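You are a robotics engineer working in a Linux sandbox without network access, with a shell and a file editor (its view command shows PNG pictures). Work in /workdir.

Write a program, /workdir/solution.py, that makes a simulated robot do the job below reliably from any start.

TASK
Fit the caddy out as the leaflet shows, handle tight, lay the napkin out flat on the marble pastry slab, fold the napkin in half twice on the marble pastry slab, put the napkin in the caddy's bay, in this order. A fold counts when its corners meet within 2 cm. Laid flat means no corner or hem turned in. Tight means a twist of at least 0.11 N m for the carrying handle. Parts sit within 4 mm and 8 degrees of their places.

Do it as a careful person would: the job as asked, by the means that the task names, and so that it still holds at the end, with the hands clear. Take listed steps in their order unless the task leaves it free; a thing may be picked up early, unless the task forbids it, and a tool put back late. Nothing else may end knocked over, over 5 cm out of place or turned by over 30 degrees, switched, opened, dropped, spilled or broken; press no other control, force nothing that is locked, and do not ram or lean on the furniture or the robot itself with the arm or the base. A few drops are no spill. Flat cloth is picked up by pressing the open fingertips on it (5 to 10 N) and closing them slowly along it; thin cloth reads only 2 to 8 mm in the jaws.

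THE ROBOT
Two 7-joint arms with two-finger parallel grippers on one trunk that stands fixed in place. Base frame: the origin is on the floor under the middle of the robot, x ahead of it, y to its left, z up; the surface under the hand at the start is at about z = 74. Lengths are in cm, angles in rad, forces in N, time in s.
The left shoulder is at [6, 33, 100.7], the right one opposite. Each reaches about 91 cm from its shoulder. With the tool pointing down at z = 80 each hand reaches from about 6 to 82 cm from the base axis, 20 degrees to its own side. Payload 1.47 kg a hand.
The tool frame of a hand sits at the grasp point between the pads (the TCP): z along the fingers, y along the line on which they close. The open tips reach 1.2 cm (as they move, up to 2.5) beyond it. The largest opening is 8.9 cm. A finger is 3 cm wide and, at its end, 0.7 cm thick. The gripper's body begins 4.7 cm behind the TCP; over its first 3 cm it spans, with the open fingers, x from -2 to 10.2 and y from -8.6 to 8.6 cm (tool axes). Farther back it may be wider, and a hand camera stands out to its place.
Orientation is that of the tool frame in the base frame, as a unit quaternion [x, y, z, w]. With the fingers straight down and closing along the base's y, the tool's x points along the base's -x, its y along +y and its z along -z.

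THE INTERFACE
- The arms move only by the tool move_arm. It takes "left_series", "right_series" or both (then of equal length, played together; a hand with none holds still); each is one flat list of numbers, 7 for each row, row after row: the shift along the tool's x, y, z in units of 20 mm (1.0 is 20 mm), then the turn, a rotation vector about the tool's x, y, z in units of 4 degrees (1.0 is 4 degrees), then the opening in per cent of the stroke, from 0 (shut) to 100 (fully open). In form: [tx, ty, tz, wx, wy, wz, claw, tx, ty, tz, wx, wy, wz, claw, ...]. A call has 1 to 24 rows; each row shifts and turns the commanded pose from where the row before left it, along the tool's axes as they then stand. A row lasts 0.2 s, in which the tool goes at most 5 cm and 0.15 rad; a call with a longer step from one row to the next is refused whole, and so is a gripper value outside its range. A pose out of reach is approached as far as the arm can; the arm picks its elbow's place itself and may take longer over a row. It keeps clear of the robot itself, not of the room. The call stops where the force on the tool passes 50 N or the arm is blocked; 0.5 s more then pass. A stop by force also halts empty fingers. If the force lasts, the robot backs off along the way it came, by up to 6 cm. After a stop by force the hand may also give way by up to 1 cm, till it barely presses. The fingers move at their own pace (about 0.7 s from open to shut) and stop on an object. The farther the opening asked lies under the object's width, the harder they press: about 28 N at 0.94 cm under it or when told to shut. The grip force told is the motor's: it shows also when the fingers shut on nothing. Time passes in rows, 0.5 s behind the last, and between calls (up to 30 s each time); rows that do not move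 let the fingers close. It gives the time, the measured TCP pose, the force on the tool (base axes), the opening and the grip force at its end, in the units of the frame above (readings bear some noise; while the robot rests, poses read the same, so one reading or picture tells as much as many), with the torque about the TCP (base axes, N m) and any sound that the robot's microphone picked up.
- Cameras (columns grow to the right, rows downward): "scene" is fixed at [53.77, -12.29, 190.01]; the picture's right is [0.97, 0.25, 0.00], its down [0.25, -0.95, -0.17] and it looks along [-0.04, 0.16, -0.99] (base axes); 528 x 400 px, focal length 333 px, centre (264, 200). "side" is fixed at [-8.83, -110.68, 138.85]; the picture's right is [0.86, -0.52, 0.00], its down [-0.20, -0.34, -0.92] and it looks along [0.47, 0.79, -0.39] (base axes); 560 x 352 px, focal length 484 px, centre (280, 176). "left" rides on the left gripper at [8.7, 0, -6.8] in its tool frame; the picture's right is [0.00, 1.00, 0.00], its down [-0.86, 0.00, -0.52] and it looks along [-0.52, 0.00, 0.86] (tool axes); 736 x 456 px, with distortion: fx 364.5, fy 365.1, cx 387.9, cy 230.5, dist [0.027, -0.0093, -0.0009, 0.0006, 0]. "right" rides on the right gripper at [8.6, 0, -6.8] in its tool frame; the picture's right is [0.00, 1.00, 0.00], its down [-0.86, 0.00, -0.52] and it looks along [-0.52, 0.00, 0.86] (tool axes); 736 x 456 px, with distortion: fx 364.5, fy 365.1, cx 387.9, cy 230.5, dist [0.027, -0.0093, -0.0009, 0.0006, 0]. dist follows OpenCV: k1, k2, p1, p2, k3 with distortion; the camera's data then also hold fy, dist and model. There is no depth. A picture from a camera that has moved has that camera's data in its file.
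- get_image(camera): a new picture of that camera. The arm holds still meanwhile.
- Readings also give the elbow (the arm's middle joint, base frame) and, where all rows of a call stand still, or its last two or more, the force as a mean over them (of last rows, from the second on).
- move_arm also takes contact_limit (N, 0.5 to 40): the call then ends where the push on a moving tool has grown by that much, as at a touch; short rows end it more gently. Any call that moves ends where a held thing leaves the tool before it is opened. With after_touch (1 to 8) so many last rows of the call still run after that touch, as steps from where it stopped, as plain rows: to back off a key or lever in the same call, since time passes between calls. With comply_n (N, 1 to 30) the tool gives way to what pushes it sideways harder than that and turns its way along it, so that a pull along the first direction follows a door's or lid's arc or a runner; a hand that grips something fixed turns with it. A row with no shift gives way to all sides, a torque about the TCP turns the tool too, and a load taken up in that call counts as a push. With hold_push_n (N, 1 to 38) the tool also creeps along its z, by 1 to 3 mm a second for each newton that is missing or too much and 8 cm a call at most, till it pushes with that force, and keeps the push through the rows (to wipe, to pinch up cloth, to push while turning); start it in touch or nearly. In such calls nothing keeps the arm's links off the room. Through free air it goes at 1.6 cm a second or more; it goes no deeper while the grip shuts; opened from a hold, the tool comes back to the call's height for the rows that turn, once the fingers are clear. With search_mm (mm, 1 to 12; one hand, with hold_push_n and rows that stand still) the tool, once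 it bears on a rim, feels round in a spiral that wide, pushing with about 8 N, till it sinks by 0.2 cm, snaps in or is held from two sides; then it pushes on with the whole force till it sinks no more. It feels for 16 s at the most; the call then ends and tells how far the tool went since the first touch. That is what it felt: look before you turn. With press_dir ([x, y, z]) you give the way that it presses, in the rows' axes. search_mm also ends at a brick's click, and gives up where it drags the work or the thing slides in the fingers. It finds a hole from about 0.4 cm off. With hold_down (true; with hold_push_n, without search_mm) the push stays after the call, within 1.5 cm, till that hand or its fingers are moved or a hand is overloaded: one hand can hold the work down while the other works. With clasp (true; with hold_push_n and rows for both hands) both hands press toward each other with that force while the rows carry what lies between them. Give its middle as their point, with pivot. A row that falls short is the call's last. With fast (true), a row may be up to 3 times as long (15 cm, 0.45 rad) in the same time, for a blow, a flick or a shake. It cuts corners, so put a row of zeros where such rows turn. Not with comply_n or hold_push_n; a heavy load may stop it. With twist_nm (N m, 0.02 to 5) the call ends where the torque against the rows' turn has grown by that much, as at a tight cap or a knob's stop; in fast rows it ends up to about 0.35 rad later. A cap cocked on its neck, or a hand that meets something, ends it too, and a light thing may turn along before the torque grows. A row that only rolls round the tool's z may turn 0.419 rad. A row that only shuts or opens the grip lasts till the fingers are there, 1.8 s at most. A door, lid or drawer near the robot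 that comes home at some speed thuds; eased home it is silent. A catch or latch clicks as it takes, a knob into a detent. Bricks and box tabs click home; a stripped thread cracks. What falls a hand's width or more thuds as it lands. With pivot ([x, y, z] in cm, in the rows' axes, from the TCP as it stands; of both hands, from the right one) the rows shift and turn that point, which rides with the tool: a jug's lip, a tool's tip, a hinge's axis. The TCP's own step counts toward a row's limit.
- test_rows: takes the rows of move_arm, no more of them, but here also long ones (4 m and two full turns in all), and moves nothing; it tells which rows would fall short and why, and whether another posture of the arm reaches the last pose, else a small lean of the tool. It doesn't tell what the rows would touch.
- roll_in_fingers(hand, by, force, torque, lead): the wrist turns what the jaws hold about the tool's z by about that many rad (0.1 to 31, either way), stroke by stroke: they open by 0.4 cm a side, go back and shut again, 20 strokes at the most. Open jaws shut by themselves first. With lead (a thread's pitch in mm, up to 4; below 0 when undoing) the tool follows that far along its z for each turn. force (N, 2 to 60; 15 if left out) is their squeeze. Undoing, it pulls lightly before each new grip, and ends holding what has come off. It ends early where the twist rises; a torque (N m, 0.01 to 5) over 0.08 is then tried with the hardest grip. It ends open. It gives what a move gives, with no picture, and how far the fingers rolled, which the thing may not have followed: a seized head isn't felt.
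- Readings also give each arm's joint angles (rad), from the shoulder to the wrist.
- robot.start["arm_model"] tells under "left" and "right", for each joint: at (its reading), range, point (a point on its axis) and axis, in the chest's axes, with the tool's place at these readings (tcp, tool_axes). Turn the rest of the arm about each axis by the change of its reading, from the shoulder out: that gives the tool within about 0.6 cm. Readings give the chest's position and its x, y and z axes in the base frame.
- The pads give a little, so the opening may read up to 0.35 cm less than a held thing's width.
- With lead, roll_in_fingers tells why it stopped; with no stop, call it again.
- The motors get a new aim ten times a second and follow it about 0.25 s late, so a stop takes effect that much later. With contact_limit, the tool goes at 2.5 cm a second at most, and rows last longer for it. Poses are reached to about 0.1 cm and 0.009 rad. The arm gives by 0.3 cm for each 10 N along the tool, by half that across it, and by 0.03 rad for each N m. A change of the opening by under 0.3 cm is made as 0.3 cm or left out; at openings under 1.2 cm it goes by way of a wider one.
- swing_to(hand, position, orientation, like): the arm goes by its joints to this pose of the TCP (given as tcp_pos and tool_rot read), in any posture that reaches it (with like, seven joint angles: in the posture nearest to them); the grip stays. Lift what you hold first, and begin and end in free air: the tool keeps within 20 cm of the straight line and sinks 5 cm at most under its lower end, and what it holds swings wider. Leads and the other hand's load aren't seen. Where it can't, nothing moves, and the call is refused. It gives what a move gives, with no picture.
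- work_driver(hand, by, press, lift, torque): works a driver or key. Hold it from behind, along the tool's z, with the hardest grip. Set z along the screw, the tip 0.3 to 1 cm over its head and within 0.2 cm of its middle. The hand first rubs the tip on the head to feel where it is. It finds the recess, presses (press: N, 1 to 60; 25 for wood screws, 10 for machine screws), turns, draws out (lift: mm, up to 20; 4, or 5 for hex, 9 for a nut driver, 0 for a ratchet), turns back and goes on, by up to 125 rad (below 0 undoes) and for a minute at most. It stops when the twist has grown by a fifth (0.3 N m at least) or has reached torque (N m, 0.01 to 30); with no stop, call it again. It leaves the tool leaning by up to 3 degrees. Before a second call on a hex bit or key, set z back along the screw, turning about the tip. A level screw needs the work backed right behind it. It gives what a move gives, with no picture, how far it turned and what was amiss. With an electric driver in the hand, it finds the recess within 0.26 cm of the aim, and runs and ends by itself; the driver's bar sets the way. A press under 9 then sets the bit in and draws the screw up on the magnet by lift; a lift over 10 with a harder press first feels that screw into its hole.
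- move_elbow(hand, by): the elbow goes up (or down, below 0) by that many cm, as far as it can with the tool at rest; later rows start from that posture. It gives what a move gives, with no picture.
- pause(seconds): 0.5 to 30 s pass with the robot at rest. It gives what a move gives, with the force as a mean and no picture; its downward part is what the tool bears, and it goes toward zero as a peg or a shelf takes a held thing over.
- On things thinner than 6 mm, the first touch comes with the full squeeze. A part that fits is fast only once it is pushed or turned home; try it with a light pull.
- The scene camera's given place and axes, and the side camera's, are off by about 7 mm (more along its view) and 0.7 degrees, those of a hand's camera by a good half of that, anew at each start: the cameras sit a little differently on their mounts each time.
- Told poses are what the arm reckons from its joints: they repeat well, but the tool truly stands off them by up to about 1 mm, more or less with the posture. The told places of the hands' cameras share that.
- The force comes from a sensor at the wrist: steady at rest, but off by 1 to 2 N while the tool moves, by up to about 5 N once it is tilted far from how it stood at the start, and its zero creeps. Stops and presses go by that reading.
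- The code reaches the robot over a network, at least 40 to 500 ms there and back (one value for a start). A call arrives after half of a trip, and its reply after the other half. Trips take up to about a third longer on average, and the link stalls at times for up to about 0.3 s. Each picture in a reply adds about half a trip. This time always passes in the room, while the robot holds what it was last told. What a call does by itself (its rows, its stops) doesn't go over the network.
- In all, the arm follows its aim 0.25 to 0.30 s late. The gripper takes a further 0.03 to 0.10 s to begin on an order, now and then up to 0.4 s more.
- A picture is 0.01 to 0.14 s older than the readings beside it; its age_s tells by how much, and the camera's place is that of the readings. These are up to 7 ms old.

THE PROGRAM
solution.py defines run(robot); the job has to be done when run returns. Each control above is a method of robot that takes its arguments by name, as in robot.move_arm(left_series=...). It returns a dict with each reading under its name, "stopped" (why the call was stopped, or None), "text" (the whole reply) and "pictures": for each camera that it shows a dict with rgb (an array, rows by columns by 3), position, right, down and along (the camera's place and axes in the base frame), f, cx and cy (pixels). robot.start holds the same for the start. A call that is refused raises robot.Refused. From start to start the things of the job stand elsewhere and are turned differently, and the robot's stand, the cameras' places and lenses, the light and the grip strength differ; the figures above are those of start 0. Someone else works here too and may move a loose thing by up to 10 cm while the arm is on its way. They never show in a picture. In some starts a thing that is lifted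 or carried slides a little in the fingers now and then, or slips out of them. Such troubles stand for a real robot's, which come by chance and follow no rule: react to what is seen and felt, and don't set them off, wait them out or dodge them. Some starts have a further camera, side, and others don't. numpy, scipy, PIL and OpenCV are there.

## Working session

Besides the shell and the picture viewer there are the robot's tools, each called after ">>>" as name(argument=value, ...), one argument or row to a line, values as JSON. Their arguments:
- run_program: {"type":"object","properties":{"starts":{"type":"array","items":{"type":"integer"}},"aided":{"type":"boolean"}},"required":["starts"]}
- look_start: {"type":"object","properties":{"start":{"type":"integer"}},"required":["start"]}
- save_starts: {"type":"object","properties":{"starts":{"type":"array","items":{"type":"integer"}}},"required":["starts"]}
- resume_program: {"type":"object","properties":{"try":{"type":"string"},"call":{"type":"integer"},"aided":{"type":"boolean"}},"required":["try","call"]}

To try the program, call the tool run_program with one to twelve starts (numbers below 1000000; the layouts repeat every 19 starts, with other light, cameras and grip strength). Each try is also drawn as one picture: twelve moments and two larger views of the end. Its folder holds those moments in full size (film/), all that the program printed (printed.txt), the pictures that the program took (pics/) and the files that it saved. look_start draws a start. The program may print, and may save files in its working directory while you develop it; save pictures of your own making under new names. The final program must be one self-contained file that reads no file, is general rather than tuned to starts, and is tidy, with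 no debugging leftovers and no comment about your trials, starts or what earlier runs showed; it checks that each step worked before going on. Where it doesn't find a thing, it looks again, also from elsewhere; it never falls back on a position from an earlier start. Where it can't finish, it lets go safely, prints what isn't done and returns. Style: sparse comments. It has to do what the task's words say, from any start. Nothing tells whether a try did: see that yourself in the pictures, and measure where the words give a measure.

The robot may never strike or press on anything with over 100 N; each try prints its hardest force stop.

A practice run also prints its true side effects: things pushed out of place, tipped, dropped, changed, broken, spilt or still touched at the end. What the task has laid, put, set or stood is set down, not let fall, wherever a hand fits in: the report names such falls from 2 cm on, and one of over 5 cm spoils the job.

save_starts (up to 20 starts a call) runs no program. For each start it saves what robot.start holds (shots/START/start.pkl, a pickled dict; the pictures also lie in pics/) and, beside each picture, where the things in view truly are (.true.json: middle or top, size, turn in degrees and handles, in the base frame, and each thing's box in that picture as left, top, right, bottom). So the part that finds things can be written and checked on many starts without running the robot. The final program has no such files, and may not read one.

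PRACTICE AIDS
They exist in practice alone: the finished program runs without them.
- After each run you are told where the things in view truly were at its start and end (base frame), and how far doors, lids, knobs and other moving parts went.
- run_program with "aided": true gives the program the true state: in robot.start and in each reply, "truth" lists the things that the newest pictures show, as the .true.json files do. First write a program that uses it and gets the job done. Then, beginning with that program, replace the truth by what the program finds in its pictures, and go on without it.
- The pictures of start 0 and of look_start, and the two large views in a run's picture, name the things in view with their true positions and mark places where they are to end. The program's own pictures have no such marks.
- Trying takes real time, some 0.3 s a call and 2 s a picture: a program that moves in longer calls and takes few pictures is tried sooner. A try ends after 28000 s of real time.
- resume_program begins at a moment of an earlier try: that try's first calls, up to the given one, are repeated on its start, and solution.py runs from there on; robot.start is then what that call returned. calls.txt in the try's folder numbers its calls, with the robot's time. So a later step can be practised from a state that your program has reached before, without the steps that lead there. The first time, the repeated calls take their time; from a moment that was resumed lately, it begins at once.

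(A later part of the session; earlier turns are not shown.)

>>> run_program(
  starts=[96,99,100,101,103,104,105,107,109,110,111,125],
  aided=true,
)

```text
start 96: the program ran to its end; ended at 650 s after 299 calls; force stops 0; side effects: none; picture: runs/064_start96/film.png
truly, at the start (base frame, cm): table caddy middle [45.3, 9.7, 75.9], turned 100.0 degrees; salt shaker middle [32.1, 31.8, 78.3], turned -94.0 degrees; pepper shaker middle [45.2, 40.8, 78.3], turned -84.0 degrees; toothpick holder middle [46.7, 32.3, 78.1], turned -175.0 degrees; mustard pot middle [39.0, 41.3, 77.1], turned 57.0 degrees; mustard pot lid middle [52.0, 31.1, 76.3], turned -105.0 degrees; carrying handle middle [54.0, 37.1, 81.1], turned -94.0 degrees; napkin middle [63.1, -35.7, 76.1], its own corners [[63.4, -43.3, 74.1], [55.5, -37.3, 74.1], [71.4, -27.0, 74.1], [77.2, -37.8, 74.1]], 26% lying open; marble pastry slab top [49.5, -24.5, 74.0], turned 90.0 degrees; caddy's bay top [48.1, 10.2, 75.6], turned 100.0 degrees; small maple board middle [42.4, 20.6, 74.5], turned -94.0 degrees; handle block middle [54.0, 37.1, 75.8], turned -94.0 degrees; caddy leaflet middle [78.8, 20.1, 87.3], turned -83.0 degrees
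truly, at the end (base frame, cm): table caddy middle [45.3, 9.7, 75.9], turned 100.0 degrees; salt shaker middle [32.1, 31.8, 78.3], turned -94.0 degrees; pepper shaker middle [45.2, 40.8, 78.3], turned -84.0 degrees; toothpick holder middle [46.7, 32.3, 78.1], turned -175.0 degrees; mustard pot middle [39.0, 41.3, 77.1], turned 57.0 degrees; mustard pot lid middle [52.0, 31.1, 76.3], turned -105.0 degrees; carrying handle middle [54.0, 37.1, 81.1], turned -94.0 degrees; napkin middle [47.2, -25.2, 74.1], its own corners [[64.7, -41.0, 74.1], [62.6, -8.4, 74.9], [29.9, -9.3, 74.1], [34.3, -39.0, 74.1]], 98% lying open; marble pastry slab top [49.5, -24.5, 74.0], turned 90.0 degrees; caddy's bay top [48.1, 10.2, 75.6], turned 100.0 degrees; handle block middle [54.0, 37.1, 75.8], turned -94.0 degrees; small maple board middle [42.4, 20.6, 74.5], turned -94.0 degrees

start 99: the program ran to its end; ended at 738 s after 356 calls; force stops 0; side effects: none; picture: runs/064_start99/film.png
truly, at the start (base frame, cm): table caddy middle [51.3, 6.4, 75.9], turned 1.0 degrees; salt shaker middle [36.4, 23.4, 78.3], turned 92.0 degrees; pepper shaker middle [34.2, 33.6, 78.3], turned 35.0 degrees; toothpick holder middle [48.7, 25.4, 78.1], turned 178.0 degrees; mustard pot middle [46.4, 34.8, 77.1], turned -83.0 degrees; mustard pot lid middle [59.8, 28.1, 76.3], turned 64.0 degrees; carrying handle middle [58.9, 36.1, 81.1], turned -83.0 degrees; napkin middle [68.9, -39.2, 75.9], its own corners [[66.8, -46.8, 74.1], [61.4, -36.4, 74.1], [77.5, -31.9, 74.1], [82.5, -45.1, 74.1]], 27% lying open; marble pastry slab top [54.5, -29.5, 74.0], turned 90.0 degrees; caddy's bay top [51.4, 3.5, 75.6], turned 1.0 degrees; small maple board middle [50.7, 17.7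, 74.5], turned -83.0 degrees; handle block middle [58.9, 36.1, 75.8], turned -83.0 degrees
truly, at the end (base frame, cm): table caddy middle [51.3, 6.4, 75.9], turned 1.0 degrees; salt shaker middle [36.4, 23.4, 78.3], turned 92.0 degrees; pepper shaker middle [34.2, 33.6, 78.3], turned 35.0 degrees; toothpick holder middle [48.7, 25.4, 78.1], turned 178.0 degrees; mustard pot middle [46.4, 34.8, 77.1], turned -83.0 degrees; mustard pot lid middle [59.8, 28.1, 76.3], turned 64.0 degrees; carrying handle middle [58.9, 36.1, 81.1], turned -83.0 degrees; napkin middle [44.9, -30.9, 74.3], its own corners [[34.8, -46.2, 74.1], [38.1, -14.6, 74.2], [38.0, -14.1, 74.1], [37.1, -47.6, 74.4]], 50% lying open; marble pastry slab top [54.5, -29.5, 74.0], turned 90.0 degrees; caddy's bay top [51.4, 3.5, 75.6], turned 1.0 degrees; handle block middle [58.9, 36.1, 75.8], turned -83.0 degrees; small maple board middle [50.7, 17.7, 74.5], turned -83.0 degrees

start 100: the program ran to its end; ended at 646 s after 302 calls; force stops 0; side effects: none; picture: runs/064_start100/film.png
truly, at the start (base frame, cm): table caddy middle [55.6, 19.9, 75.9], turned -91.0 degrees; salt shaker middle [42.5, 36.0, 78.3], turned -90.0 degrees; pepper shaker middle [45.7, 41.5, 78.3], turned 80.0 degrees; toothpick holder middle [50.0, 36.0, 78.1], turned -90.0 degrees; mustard pot middle [57.2, 44.9, 77.1], turned -37.0 degrees; mustard pot lid middle [58.0, 36.5, 76.3], turned -90.0 degrees; carrying handle middle [64.0, 42.7, 81.1], turned -90.0 degrees; napkin middle [74.3, -15.8, 75.9], its own corners [[73.8, -24.7, 74.1], [66.3, -15.7, 74.1], [81.8, -6.1, 74.1], [89.2, -18.3, 74.1]], 30% lying open; marble pastry slab top [59.5, -19.5, 74.0], turned 90.0 degrees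; caddy's bay top [52.7, 20.0, 75.6], turned -91.0 degrees; small maple board middle [53.5, 25.5, 74.5], turned -90.0 degrees
truly, at the end (base frame, cm): table caddy middle [55.6, 19.9, 75.9], turned -91.0 degrees; salt shaker middle [42.5, 36.0, 78.3], turned -90.0 degrees; pepper shaker middle [45.7, 41.5, 78.3], turned 80.0 degrees; toothpick holder middle [50.0, 36.0, 78.1], turned -90.0 degrees; mustard pot middle [57.2, 44.9, 77.1], turned -37.0 degrees; mustard pot lid middle [58.0, 36.5, 76.3], turned -90.0 degrees; carrying handle middle [64.0, 42.7, 81.1], turned -90.0 degrees; napkin middle [55.6, -18.0, 74.2], its own corners [[69.9, -34.7, 74.1], [39.4, -28.4, 74.2], [39.1, -2.1, 74.1], [72.2, -1.7, 74.2]], 89% lying open; marble pastry slab top [59.5, -19.5, 74.0], turned 90.0 degrees; caddy's bay top [52.7, 20.0, 75.6], turned -91.0 degrees; small maple board middle [53.5, 25.5, 74.5], turned -90.0 degrees; handle block middle [64.0, 42.7, 75.8], turned -90.0 degrees

start 101: the program ran to its end; ended at 681 s after 317 calls; force stops 0; side effects: none; picture: runs/064_start101/film.png
truly, at the start (base frame, cm): table caddy middle [39.5, 20.6, 75.9], turned -86.0 degrees; salt shaker middle [25.7, 38.1, 78.3], turned 51.0 degrees; pepper shaker middle [26.6, 52.4, 75.7], turned -176.0 degrees; toothpick holder middle [34.7, 38.3, 78.1], turned -86.0 degrees; mustard pot middle [38.2, 46.3, 77.1], turned -132.0 degrees; mustard pot lid middle [49.1, 38.1, 76.3], turned 11.0 degrees; carrying handle middle [48.2, 46.0, 81.1], turned -86.0 degrees; napkin middle [59.1, -28.2, 75.9], its own corners [[54.6, -34.2, 74.1], [52.8, -23.2, 74.2], [69.7, -22.3, 74.1], [70.2, -37.3, 74.1]], 26% lying open; marble pastry slab top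 [44.5, -19.5, 74.0], turned 90.0 degrees; caddy's bay top [36.6, 20.4, 75.6], turned -86.0 degrees; small maple board middle [39.0, 28.0, 74.5], turned -86.0 degrees; caddy leaflet middle [70.1, 19.2, 87.3], turned -93.0 degrees; handle block middle [48.2, 46.0, 75.8], turned -86.0 degrees
truly, at the end (base frame, cm): table caddy middle [39.5, 20.6, 75.9], turned -86.0 degrees; salt shaker middle [25.7, 38.1, 78.3], turned 51.0 degrees; pepper shaker middle [26.6, 52.4, 75.7], turned -176.0 degrees; toothpick holder middle [34.7, 38.3, 78.1], turned -86.0 degrees; mustard pot middle [38.2, 46.3, 77.1], turned -132.0 degrees; mustard pot lid middle [49.1, 38.1, 76.3], turned 11.0 degrees; carrying handle middle [48.2, 46.0, 81.1], turned -86.0 degrees; napkin middle [49.8, -24.7, 75.1], its own corners [[31.5, -28.5, 75.0], [52.5, -10.5, 74.1], [59.7, -38.3, 74.1], [60.3, -23.6, 75.7]], 44% lying open; marble pastry slab top [44.5, -19.5, 74.0], turned 90.0 degrees; caddy's bay top [36.6, 20.4, 75.6], turned -86.0 degrees; handle block middle [48.2, 46.0, 75.8], turned -86.0 degrees; small maple board middle [39.0, 28.0, 74.5], turned -86.0 degrees

start 103: the program ran to its end; ended at 649 s after 320 calls; force stops 0; side effects: none; picture: runs/064_start103/film.png
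truly, at the start (base frame, cm): table caddy middle [48.4, 14.5, 75.9], turned -90.0 degrees; salt shaker middle [34.9, 33.4, 78.3], turned 70.0 degrees; pepper shaker middle [35.2, 39.0, 78.3], turned -15.0 degrees; toothpick holder middle [44.8, 32.5, 78.1], turned -90.0 degrees; mustard pot middle [49.6, 41.0, 77.1], turned 70.0 degrees; mustard pot lid middle [52.8, 33.1, 76.3], turned -90.0 degrees; carrying handle middle [58.8, 39.3, 81.1], turned -90.0 degrees; napkin middle [73.9, -25.0, 75.8], its own corners [[74.3, -32.3, 74.1], [66.1, -25.9, 74.2], [80.7, -14.0, 74.1], [88.1, -28.7, 74.1]], 31% lying open; marble pastry slab top [54.5, -24.5, 74.0], turned 90.0 degrees; caddy's bay top [45.5, 14.5, 75.6], turned -90.0 degrees; small maple board middle [48.4, 22.0, 74.5], turned -90.0 degrees; handle block middle [58.8, 39.3, 75.8], turned -90.0 degrees
truly, at the end (base frame, cm): table caddy middle [48.4, 14.5, 75.9], turned -90.0 degrees; salt shaker middle [34.9, 33.4, 78.3], turned 70.0 degrees; pepper shaker middle [35.2, 39.0, 78.3], turned -15.0 degrees; toothpick holder middle [44.8, 32.5, 78.1], turned -90.0 degrees; mustard pot middle [49.6, 41.0, 77.1], turned 70.0 degrees; mustard pot lid middle [52.8, 33.1, 76.3], turned -90.0 degrees; carrying handle middle [58.8, 39.3, 81.1], turned -90.0 degrees; napkin middle [45.0, -20.7, 74.3], its own corners [[36.1, -35.2, 74.1], [46.9, -27.9, 74.1], [35.7, -6.5, 74.1], [38.7, -3.5, 74.1]], 49% lying open; marble pastry slab top [54.5, -24.5, 74.0], turned 90.0 degrees; caddy's bay top [45.5, 14.5, 75.6], turned -90.0 degrees; handle block middle [58.8, 39.3, 75.8], turned -90.0 degrees; small maple board middle [48.4, 22.0, 74.5], turned -90.0 degrees

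start 104: the program ran to its end; ended at 718 s after 346 calls; force stops 0; side effects: none; picture: runs/064_start104/film.png
truly, at the start (base frame, cm): table caddy middle [35.1, 9.3, 75.9], turned 0.0 degrees; salt shaker middle [25.7, 36.2, 78.3], turned -76.0 degrees; pepper shaker middle [42.1, 40.8, 78.3], turned 6.0 degrees; toothpick holder middle [34.5, 30.5, 78.1], turned 94.0 degrees; mustard pot middle [35.7, 40.7, 77.1], turned -106.0 degrees; mustard pot lid middle [45.7, 31.7, 76.3], turned 170.0 degrees; carrying handle middle [47.3, 38.5, 81.1], turned -92.0 degrees; napkin middle [63.8, -27.5, 76.0], its own corners [[59.7, -34.3, 74.1], [55.5, -25.1, 74.1], [72.1, -19.7, 74.1], [77.9, -32.4, 74.1]], 27% lying open; marble pastry slab top [44.5, -24.5, 74.0], turned 90.0 degrees; caddy's bay top [35.2, 6.4, 75.6], turned 0.0 degrees; small maple board middle [36.3, 21.6, 74.5], turned -92.0 degrees; handle block middle [47.3, 38.5, 75.8], turned -92.0 degrees; caddy leaflet middle [69.4, 9.3, 87.3], turned -88.0 degrees
truly, at the end (base frame, cm): table caddy middle [35.1, 9.3, 75.9], turned 0.0 degrees; salt shaker middle [25.7, 36.2, 78.3], turned -76.0 degrees; pepper shaker middle [42.1, 40.8, 78.3], turned 6.0 degrees; toothpick holder middle [34.5, 30.5, 78.1], turned 94.0 degrees; mustard pot middle [35.7, 40.7, 77.1], turned -106.0 degrees; mustard pot lid middle [45.7, 31.7, 76.3], turned 170.0 degrees; carrying handle middle [47.3, 38.5, 81.1], turned -92.0 degrees; napkin middle [55.0, -33.6, 75.5], its own corners [[61.1, -32.2, 74.2], [50.8, -27.1, 74.1], [53.4, -21.8, 74.1], [56.9, -39.9, 74.3]], 27% lying open; marble pastry slab top [44.5, -24.5, 74.0], turned 90.0 degrees; caddy's bay top [35.2, 6.4, 75.6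], turned 0.0 degrees; handle block middle [47.3, 38.5, 75.8], turned -92.0 degrees; small maple board middle [36.3, 21.6, 74.5], turned -92.0 degrees

start 105: the program ran to its end; ended at 659 s after 319 calls; force stops 0; side effects: none; picture: runs/064_start105/film.png
truly, at the start (base frame, cm): table caddy middle [44.9, 5.1, 75.9], turned 20.0 degrees; salt shaker middle [31.3, 25.6, 78.3], turned -162.0 degrees; pepper shaker middle [57.3, 27.7, 78.3], turned -134.0 degrees; toothpick holder middle [41.1, 28.5, 78.1], turned -86.0 degrees; mustard pot middle [32.0, 35.7, 77.1], turned 109.0 degrees; mustard pot lid middle [49.0, 29.6, 76.3], turned -86.0 degrees; carrying handle middle [54.6, 36.3, 81.1], turned -86.0 degrees; napkin middle [57.7, -35.4, 76.2], its own corners [[54.6, -42.1, 74.1], [51.0, -31.8, 74.1], [68.0, -31.4, 74.1], [69.6, -43.5, 74.1]], 27% lying open; marble pastry slab top [49.5, -29.5, 74.0], turned 90.0 degrees; caddy's bay top [45.9, 2.3, 75.6], turned 20.0 degrees; small maple board middle [45.4, 18.3, 74.5], turned -86.0 degrees; handle block middle [54.6, 36.3, 75.8], turned -86.0 degrees
truly, at the end (base frame, cm): table caddy middle [44.9, 5.1, 75.9], turned 20.0 degrees; salt shaker middle [31.3, 25.6, 78.3], turned -162.0 degrees; pepper shaker middle [57.3, 27.7, 78.3], turned -134.0 degrees; toothpick holder middle [41.1, 28.5, 78.1], turned -86.0 degrees; mustard pot middle [32.0, 35.7, 77.1], turned 109.0 degrees; mustard pot lid middle [49.0, 29.6, 76.3], turned -86.0 degrees; carrying handle middle [54.6, 36.3, 81.1], turned -86.0 degrees; napkin middle [55.6, -33.7, 74.6], its own corners [[50.3, -12.8, 75.0], [74.1, -30.8, 74.1], [53.8, -39.1, 74.7], [38.5, -42.4, 75.8]], 68% lying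 open; marble pastry slab top [49.5, -29.5, 74.0], turned 90.0 degrees; caddy's bay top [45.9, 2.3, 75.6], turned 20.0 degrees; handle block middle [54.6, 36.3, 75.8], turned -86.0 degrees; small maple board middle [45.4, 18.3, 74.5], turned -86.0 degrees

start 107: the program ran to its end; ended at 557 s after 266 calls; force stops 0; side effects: none; picture: runs/064_start107/film.png
truly, at the start (base frame, cm): table caddy middle [40.6, 22.9, 75.9], turned -80.0 degrees; salt shaker middle [41.0, 47.6, 78.3], turned 129.0 degrees; pepper shaker middle [24.9, 47.6, 78.3], turned -71.0 degrees; toothpick holder middle [35.7, 40.3, 78.1], turned 139.0 degrees; mustard pot middle [34.4, 47.2, 77.1], turned -80.0 degrees; mustard pot lid middle [41.9, 41.9, 76.3], turned -80.0 degrees; carrying handle middle [46.8, 49.0, 81.1], turned -80.0 degrees; napkin middle [61.8, -22.0, 75.9], its own corners [[59.6, -29.9, 74.1], [53.8, -21.3, 74.1], [71.2, -15.5, 74.1], [76.1, -23.8, 74.1]], 26% lying open; marble pastry slab top [44.5, -14.5, 74.0], turned 90.0 degrees; caddy's bay top [37.7, 22.4, 75.6], turned -80.0 degrees; handle block middle [46.8, 49.0, 75.8], turned -80.0 degrees; small maple board middle [39.3, 30.3, 74.5], turned -80.0 degrees; caddy leaflet middle [74.6, 29.6, 87.3], turned -76.0 degrees
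truly, at the end (base frame, cm): table caddy middle [40.6, 22.9, 75.9], turned -80.0 degrees; salt shaker middle [41.0, 47.6, 78.3], turned 129.0 degrees; pepper shaker middle [24.9, 47.6, 78.3], turned -71.0 degrees; toothpick holder middle [35.7, 40.3, 78.1], turned 139.0 degrees; mustard pot middle [34.4, 47.2, 77.1], turned -80.0 degrees; mustard pot lid middle [41.9, 41.9, 76.3], turned -80.0 degrees; carrying handle middle [46.8, 49.0, 81.1], turned -80.0 degrees; napkin middle [38.3, 23.8, 75.9], its own corners [[47.7, 17.5, 75.9], [47.3, 17.9, 76.7], [47.6, 17.3, 76.9], [47.2, 18.3, 75.7]], 26% lying open; marble pastry slab top [44.5, -14.5, 74.0], turned 90.0 degrees; caddy's bay top [37.7, 22.4, 75.6], turned -80.0 degrees; small maple board middle [39.3, 30.3, 74.5], turned -80.0 degrees; handle block middle [46.8, 49.0, 75.8], turned -80.0 degrees; caddy leaflet middle [74.6, 29.6, 87.3], turned -76.0 degrees

start 109: the program ran to its end; ended at 412 s after 221 calls; force stops 0; side effects: none; picture: runs/064_start109/film.png
truly, at the start (base frame, cm): table caddy middle [38.6, 19.2, 75.9], turned 13.0 degrees; salt shaker middle [38.2, 49.7, 78.3], turned 101.0 degrees; pepper shaker middle [24.3, 47.6, 78.3], turned 57.0 degrees; toothpick holder middle [50.0, 40.3, 78.1], turned 29.0 degrees; mustard pot middle [31.2, 48.4, 77.1], turned -142.0 degrees; mustard pot lid middle [43.0, 41.5, 76.3], turned -90.0 degrees; carrying handle middle [49.0, 47.7, 81.1], turned -90.0 degrees; napkin middle [55.6, -21.2, 76.0], its own corners [[53.0, -27.9, 74.1], [48.3, -19.3, 74.1], [66.0, -17.5, 74.1], [64.4, -31.9, 74.1]], 28% lying open; marble pastry slab top [44.5, -14.5, 74.0], turned 90.0 degrees; caddy's bay top [39.3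, 16.4, 75.6], turned 13.0 degrees; small maple board middle [38.5, 30.5, 74.5], turned -90.0 degrees; caddy leaflet middle [67.1, 25.3, 87.3], turned -92.0 degrees; handle block middle [49.0, 47.7, 75.8], turned -90.0 degrees
truly, at the end (base frame, cm): table caddy middle [38.6, 19.2, 75.9], turned 13.0 degrees; salt shaker middle [38.2, 49.7, 78.3], turned 101.0 degrees; pepper shaker middle [24.3, 47.6, 78.3], turned 57.0 degrees; toothpick holder middle [50.0, 40.3, 78.1], turned 29.0 degrees; mustard pot middle [31.2, 48.4, 77.1], turned -142.0 degrees; mustard pot lid middle [43.0, 41.5, 76.3], turned -90.0 degrees; carrying handle middle [49.0, 47.7, 81.1], turned -90.0 degrees; napkin middle [40.3, 17.5, 75.9], its own corners [[31.2, 23.6, 75.7], [31.5, 23.5, 75.7], [31.2, 24.5, 76.7], [30.9, 23.7, 75.8]], 26% lying open; marble pastry slab top [44.5, -14.5, 74.0], turned 90.0 degrees; caddy's bay top [39.3, 16.4, 75.6], turned 13.0 degrees; small maple board middle [38.5, 30.5, 74.5], turned -90.0 degrees; handle block middle [49.0, 47.7, 75.8], turned -90.0 degrees; caddy leaflet middle [67.1, 25.3, 87.3], turned -92.0 degrees

start 110: the program ran to its end; ended at 659 s after 321 calls; force stops 0; side effects: none; picture: runs/064_start110/film.png
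truly, at the start (base frame, cm): table caddy middle [53.6, 9.5, 75.9], turned 94.0 degrees; salt shaker middle [47.3, 39.7, 78.3], turned -95.0 degrees; pepper shaker middle [66.3, 31.5, 78.3], turned 93.0 degrees; toothpick holder middle [53.0, 27.4, 78.1], turned 171.0 degrees; mustard pot middle [54.8, 40.1, 77.1], turned -76.0 degrees; mustard pot lid middle [58.0, 32.4, 76.3], turned -89.0 degrees; carrying handle middle [63.8, 38.7, 81.1], turned -89.0 degrees; napkin middle [72.0, -31.6, 76.1], its own corners [[70.2, -39.1, 74.1], [64.5, -30.5, 74.2], [80.4, -25.0, 74.1], [83.6, -37.1, 74.1]], 27% lying open; marble pastry slab top [59.5, -24.5, 74.0], turned 90.0 degrees; caddy's bay top [56.4, 9.6, 75.6], turned 94.0 degrees; handle block middle [63.8, 38.7, 75.8], turned -89.0 degrees
truly, at the end (base frame, cm): table caddy middle [53.6, 9.5, 75.9], turned 94.0 degrees; salt shaker middle [47.3, 39.7, 78.3], turned -95.0 degrees; pepper shaker middle [66.3, 31.5, 78.3], turned 93.0 degrees; toothpick holder middle [53.0, 27.4, 78.1], turned 171.0 degrees; mustard pot middle [54.8, 40.1, 77.1], turned -76.0 degrees; mustard pot lid middle [58.0, 32.4, 76.3], turned -89.0 degrees; carrying handle middle [63.8, 38.7, 81.1], turned -89.0 degrees; napkin middle [62.2, -17.8, 74.2], its own corners [[47.9, -34.3, 74.1], [77.0, -32.4, 75.8], [77.1, -0.4, 74.1], [49.6, -2.4, 74.1]], 91% lying open; marble pastry slab top [59.5, -24.5, 74.0], turned 90.0 degrees; caddy's bay top [56.4, 9.6, 75.6], turned 94.0 degrees; handle block middle [63.8, 38.7, 75.8], turned -89.0 degrees; small maple board middle [53.8, 21.3, 74.5], turned -89.0 degrees

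start 111: the program ran to its end; ended at 671 s after 323 calls; force stops 0; side effects: none; picture: runs/064_start111/film.png
truly, at the start (base frame, cm): table caddy middle [40.4, 9.4, 75.9], turned -81.0 degrees; salt shaker middle [40.2, 35.6, 78.3], turned -103.0 degrees; pepper shaker middle [24.0, 28.4, 78.3], turned -59.0 degrees; toothpick holder middle [34.1, 26.6, 78.1], turned -81.0 degrees; mustard pot middle [32.1, 35.7, 77.1], turned 132.0 degrees; mustard pot lid middle [40.1, 28.1, 76.3], turned 27.0 degrees; carrying handle middle [46.9, 35.5, 81.1], turned -81.0 degrees; napkin middle [60.4, -38.0, 75.9], its own corners [[58.6, -47.1, 74.1], [52.5, -35.7, 74.1], [67.3, -26.0, 74.1], [75.4, -39.7, 74.1]], 29% lying open; marble pastry slab top [44.5, -29.5, 74.0], turned 90.0 degrees; caddy's bay top [37.5, 9.0, 75.6], turned -81.0 degrees; small maple board middle [39.2, 16.8, 74.5], turned -81.0 degrees; handle block middle [46.9, 35.5, 75.8], turned -81.0 degrees; caddy leaflet middle [72.5, 6.1, 87.3], turned -94.0 degrees
truly, at the end (base frame, cm): table caddy middle [40.4, 9.4, 75.9], turned -81.0 degrees; salt shaker middle [40.2, 35.6, 78.3], turned -103.0 degrees; pepper shaker middle [24.0, 28.4, 78.3], turned -59.0 degrees; toothpick holder middle [34.1, 26.6, 78.1], turned -81.0 degrees; mustard pot middle [32.1, 35.7, 77.1], turned 132.0 degrees; mustard pot lid middle [40.1, 28.1, 76.3], turned 27.0 degrees; carrying handle middle [46.9, 35.5, 81.1], turned -81.0 degrees; napkin middle [40.9, -24.0, 74.6], its own corners [[31.5, -41.0, 74.1], [25.7, -19.3, 75.2], [49.8, -4.8, 74.1], [58.8, -34.3, 75.1]], 71% lying open; marble pastry slab top [44.5, -29.5, 74.0], turned 90.0 degrees; caddy's bay top [37.5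, 9.0, 75.6], turned -81.0 degrees; handle block middle [46.9, 35.5, 75.8], turned -81.0 degrees; small maple board middle [39.2, 16.8, 74.5], turned -81.0 degrees

start 125: the program ran to its end; ended at 625 s after 283 calls; force stops 0; side effects: none; picture: runs/064_start125/film.png
truly, at the start (base frame, cm): table caddy middle [48.3, 10.1, 75.9], turned -94.0 degrees; salt shaker middle [35.5, 30.5, 78.3], turned -22.0 degrees; pepper shaker middle [40.8, 35.9, 78.3], turned -22.0 degrees; toothpick holder middle [46.0, 28.3, 78.1], turned -94.0 degrees; mustard pot middle [49.4, 36.4, 77.1], turned 69.0 degrees; mustard pot lid middle [54.0, 28.2, 76.3], turned -94.0 degrees; carrying handle middle [60.4, 34.0, 81.1], turned -94.0 degrees; napkin middle [64.8, -32.9, 76.1], its own corners [[60.6, -39.6, 74.1], [58.1, -28.6, 74.2], [75.2, -28.1, 74.1], [74.3, -43.3, 74.1]], 26% lying open; marble pastry slab top [54.5, -29.5, 74.0], turned 90.0 degrees; caddy's bay top [45.4, 10.2, 75.6], turned -94.0 degrees; small maple board middle [48.8, 17.5, 74.5], turned -94.0 degrees; handle block middle [60.4, 34.0, 75.8], turned -94.0 degrees
truly, at the end (base frame, cm): table caddy middle [48.3, 10.1, 75.9], turned -94.0 degrees; salt shaker middle [35.5, 30.5, 78.3], turned -22.0 degrees; pepper shaker middle [40.8, 35.9, 78.3], turned -22.0 degrees; toothpick holder middle [46.0, 28.3, 78.1], turned -94.0 degrees; mustard pot middle [49.4, 36.4, 77.1], turned 69.0 degrees; mustard pot lid middle [54.0, 28.2, 76.3], turned -94.0 degrees; carrying handle middle [60.4, 34.0, 81.1], turned -94.0 degrees; napkin middle [45.9, 11.1, 75.9], its own corners [[38.3, 2.4, 75.8], [38.3, 3.4, 75.6], [38.1, 2.8, 76.6], [38.7, 2.6, 75.9]], 26% lying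 open; marble pastry slab top [54.5, -29.5, 74.0], turned 90.0 degrees; caddy's bay top [45.4, 10.2, 75.6], turned -94.0 degrees; small maple board middle [48.8, 17.5, 74.5], turned -94.0 degrees; handle block middle [60.4, 34.0, 75.8], turned -94.0 degrees; caddy leaflet middle [82.3, 6.8, 87.3], turned -102.0 degrees
```

```bash
cd /workdir; cat sm.py; python sm.py 064 | cut -c1-900
```

```text
import sys,glob,re,ast
run=sys.argv[1]
V={(6.2,4.0):'U'}
for d in sorted(glob.glob(f'runs/{run}_start*'),key=lambda d:int(d.split('start')[1])):
    if len(sys.argv)>2 and d.split('start')[1] not in sys.argv[2:]: continue
    cur=''; on=False
    for l in open(d+'/log.txt'):
        m=re.match(r'\[(\d+)/(\d+)\] (.*)',l)
        if not m: continue
        t=m.group(3)
        if t.startswith('LOOK'):
            on=True; op=re.search(r'open (\S+)',t); ar=re.search(r'area (\S+)',t)[1]; op=op[1] if op else ar
            dn=ast.literal_eval(re.search(r'dents (\[.*?\])',t)[1])
            cur+=f' #{t.split()[1]}={round(100*float(op))}'+(f'd{max(dn):.1f}' if float(ar)>0.83 else '')
        elif not on: continue
        elif t.startswith('STAGE'):
            if t.split()[1]!='0': cur+=' S'+t.split()[1]
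        elif t.startswith('LAY'):
            k=t.split()[1]; tag=ast.literal_eval(re.search(r'tag (\[.*?\])',t)[1]); W=[]
            cur+=' '+('s'+str(t.count("'left'")+t.count("'right'")) if k=='stroke' else k+('+' if 'sense 1' in t else '-')+(V.get(tuple(tag[:2]),'') if k in('hem','part','half') else ''))
        elif t.startswith('widths'):
            w=[float(x) for x in t[8:-1].split(',')]
            if min(w)<=0.06: cur+='x%d'%len(W)
            W.append(w)
        elif t.startswith('GAP'): cur+=' G'+t.split()[3][:3]+'/'+t.split()[4][:3]
        elif t.startswith('SEAM'): cur+=' F'+t.split()[-1]
        elif t.startswith('TAUT'): cur+='[%s%.0f>%.0f]'%(t.split()[1][0],float(t.split()[2]),float(t.split()[3]))
        elif 'out of reach' in t: cur+='!'
        elif t.startswith('HALT'): cur+=' HALT'
        elif t.startswith('NO'): cur+=' NOPLAN'
    if cur: print(d.split('start')[1]+':',cur)
96:  #10=26 turn+ #11=29 chord+[T17>28] #13=40 chord+[F26>28] #15=38 chord-[T22>26] #16=67 chord-[T25>27] #18=74 part- #19=87d3.4 hem+ s2 #20=98d0.8 half+ F0.78 s2 #26=51 S1 G0.2/0.9 G0.7/0.8 hem+U s2 #31=86d3.6 hem+ s2 #33=98d2.2
99:  #10=27 turn+ #11=30 chord-[T18>27] #12=85d3.9 hem+ s2 #13=100d0.6 half+ F0.24 s2 #18=51 S1 G0.5/0.4 G0.2/0.6 slide+ #24=49 S1 fold- #26=26 S2 G10./6.3 part- #29=31 NOPLAN chord+[T18>25] #30=64 turn+ #31=66 part- #32=94d1.1 s1 s1 s1 #33=95d1.2 hem- s2 #34=97d0.7 half+ F0.81 s2 #39=50 S1 G2.7/3.3 G0.5/1.3 s1 #44=50
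100:  #10=30 turn+ #11=32 part+ #12=60 part+ #13=90d3.3 hem+ s2 #15=99d0.8 half+ F0.29 s2 #20=51 S1 G0.8/0.4 G0.1/0.5 slide+ #26=49 S1 slide+ #28=48 S1 fold- #30=26 S2 G9.4/1.7 part- #33=30 chord+[T16>26] #34=29 chord+[T24>26] #35=29 part- #36=73 hem+ s2 #37=89d3.4
101:  #10=26 turn+ #11=29 part+ #12=63 hem+!!! s2 #13=95d1.5 s1 s1 s1 #14=95d1.2 s1 s1 #15=95d0.8 half+ F0.53 s2 #20=49 S1 G2.1/1.5 G0.5/0.5 s1 #25=49 S1 G2.0/1.6 G0.5/0.5 hem+U s2 #31=83d5.0 hem+!!! s2 #33=78 hem-!!!!!! #35=27 chord-[T24>26] #36=39 part- #37=44
103:  #10=31 turn+ #11=34 chord-[T13>22] #12=77 turn+ #13=57 chord+[T23>27] #14=85d5.0 hem+ s2 #15=85d5.2 s1 s1 s1 #16=93d4.2 s1 s1 s1 #17=97d0.6 hem+ s2 #18=99d0.5 half+ F0.49 s2!!! #23=52 S1 G0.6/1.3 G0.5/0.9 slide+ #29=51 S1 fold- #31=27 S2 G2.6/0.8 s1 #34=27 S2 G2.6/1.1 tip- #37=48 turn+ #38=49
104:  #10=27 turn+ #11=27 chord+[T17>23] #12=70 turn+ #13=56 chord+[T26>28] #14=72 turn+ #15=54 part+ #16=74 hem- s2 HALT #17=96d1.1 s1 #18=98d1.9 hem- s2 #19=99d0.6 half+ F0.23 s2 #24=51 S1 G2.1/0.7 G0.5/0.7 s1 #30=46 S1 G1.6/7.2 G1.8/7.1 slide+ #36=48 S1 slide+ #38=47 S1 fold- #40=25 S2 G3.0/2.4 s1 #43=25 S2 G3.1/2.6 tip- #46=27
105:  #10=27 turn+ #11=30 chord+[T17>23] #12=31 chord-[T15>23] #13=75 hem- s2 #14=95d0.9 half+ F0.48 s2 #19=49 S1 G1.0/0.4 G0.8/0.9 slide+ #25=50 S1 fold-!! #27=50 S1 NOPLAN slide+ #29=48 S1 slide+ #31=49 S1 slide+ #33=48 S1 slide+ #35=48 S1 NOPLAN tip+ #36=54 part+ #37=73 turn+ #38=70 hem+ #39=73 hem+ #40=71 hem+ #41=68
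107:  #10=26 turn+ #11=29 chord+[T17>22] #12=66 turn+ #13=55 part+ #14=69 hem- s2 HALT #15=98d0.7 half+ F0.35 s2 #20=52 S1 G0.8/0.7 G1.0/0.5 slide+ #26=50 S1 slide+ #28=49 S1 fold- #30=26 S2 G1.5/0.4 slide+ #33=25 S2 stow- #36=26 S2 G1.6/0.0
109:  #10=28 turn+ #11=31 chord-[T13>21] #13=83d3.7 hem+ s2 #15=98d0.7 half+ F0.29 s2 #20=50 S1 G0.5/0.7 G0.8/0.3 slide+ #26=50 S1 fold- #28=26 S2 G0.7/0.4 slide+ #31=25 S2 stow- #34=26 S2 G1.4/0.2
110:  #10=27 turn+ #11=32 chord-[T18>23] #12=80 turn+ #13=61 hem- s2 #14=98d0.7 hem+ s2 #15=100d0.7 half+ F0.66 s2 #20=50 S1 G1.6/1.6 G2.0/2.2 s1 s1 #25=50 S1 G1.6/1.6 G2.2/2.2 hem+U s2 #30=93d2.0 s1 s1 #31=93d2.1 hem- NOPLAN s1 s1 #32=94d2.7 s1 s1 s1 #34=94d2.1 hem-x0 #35=92d2.6 hem+x0 #36=91d2.8
111:  #10=29 turn+ #11=40 chord+[F24>29] #12=42 part+ #13=43 part- #14=65 hem- s2 #15=98d0.6 half+ F0.82 s2 #21=51 S1 G0.6/0.4 G0.6/0.9 slide+ #27=52 S1 fold- #29=26 S2 G4.6/0.6 part- #32=29 chord+[F16>28] #34=48 turn+ #35=48 part- #36=76 chord+[T19>20] #37=71
125:  #10=26 turn+ #11=28 chord+x0 #12=31 chord+[T18>25] #13=81 turn+ #14=58 part- #15=95d1.4 hem+x0 #16=93d2.5 hem+ s2 #17=98d0.9 half+ F0.58 s2 #22=51 S1 G0.3/0.5 G0.7/0.7 slide+ #28=50 S1 fold- #30=26 S2 G0.9/0.6 slide+ #33=24 S2 stow- #36=26 S2 G1.1/0.4
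```

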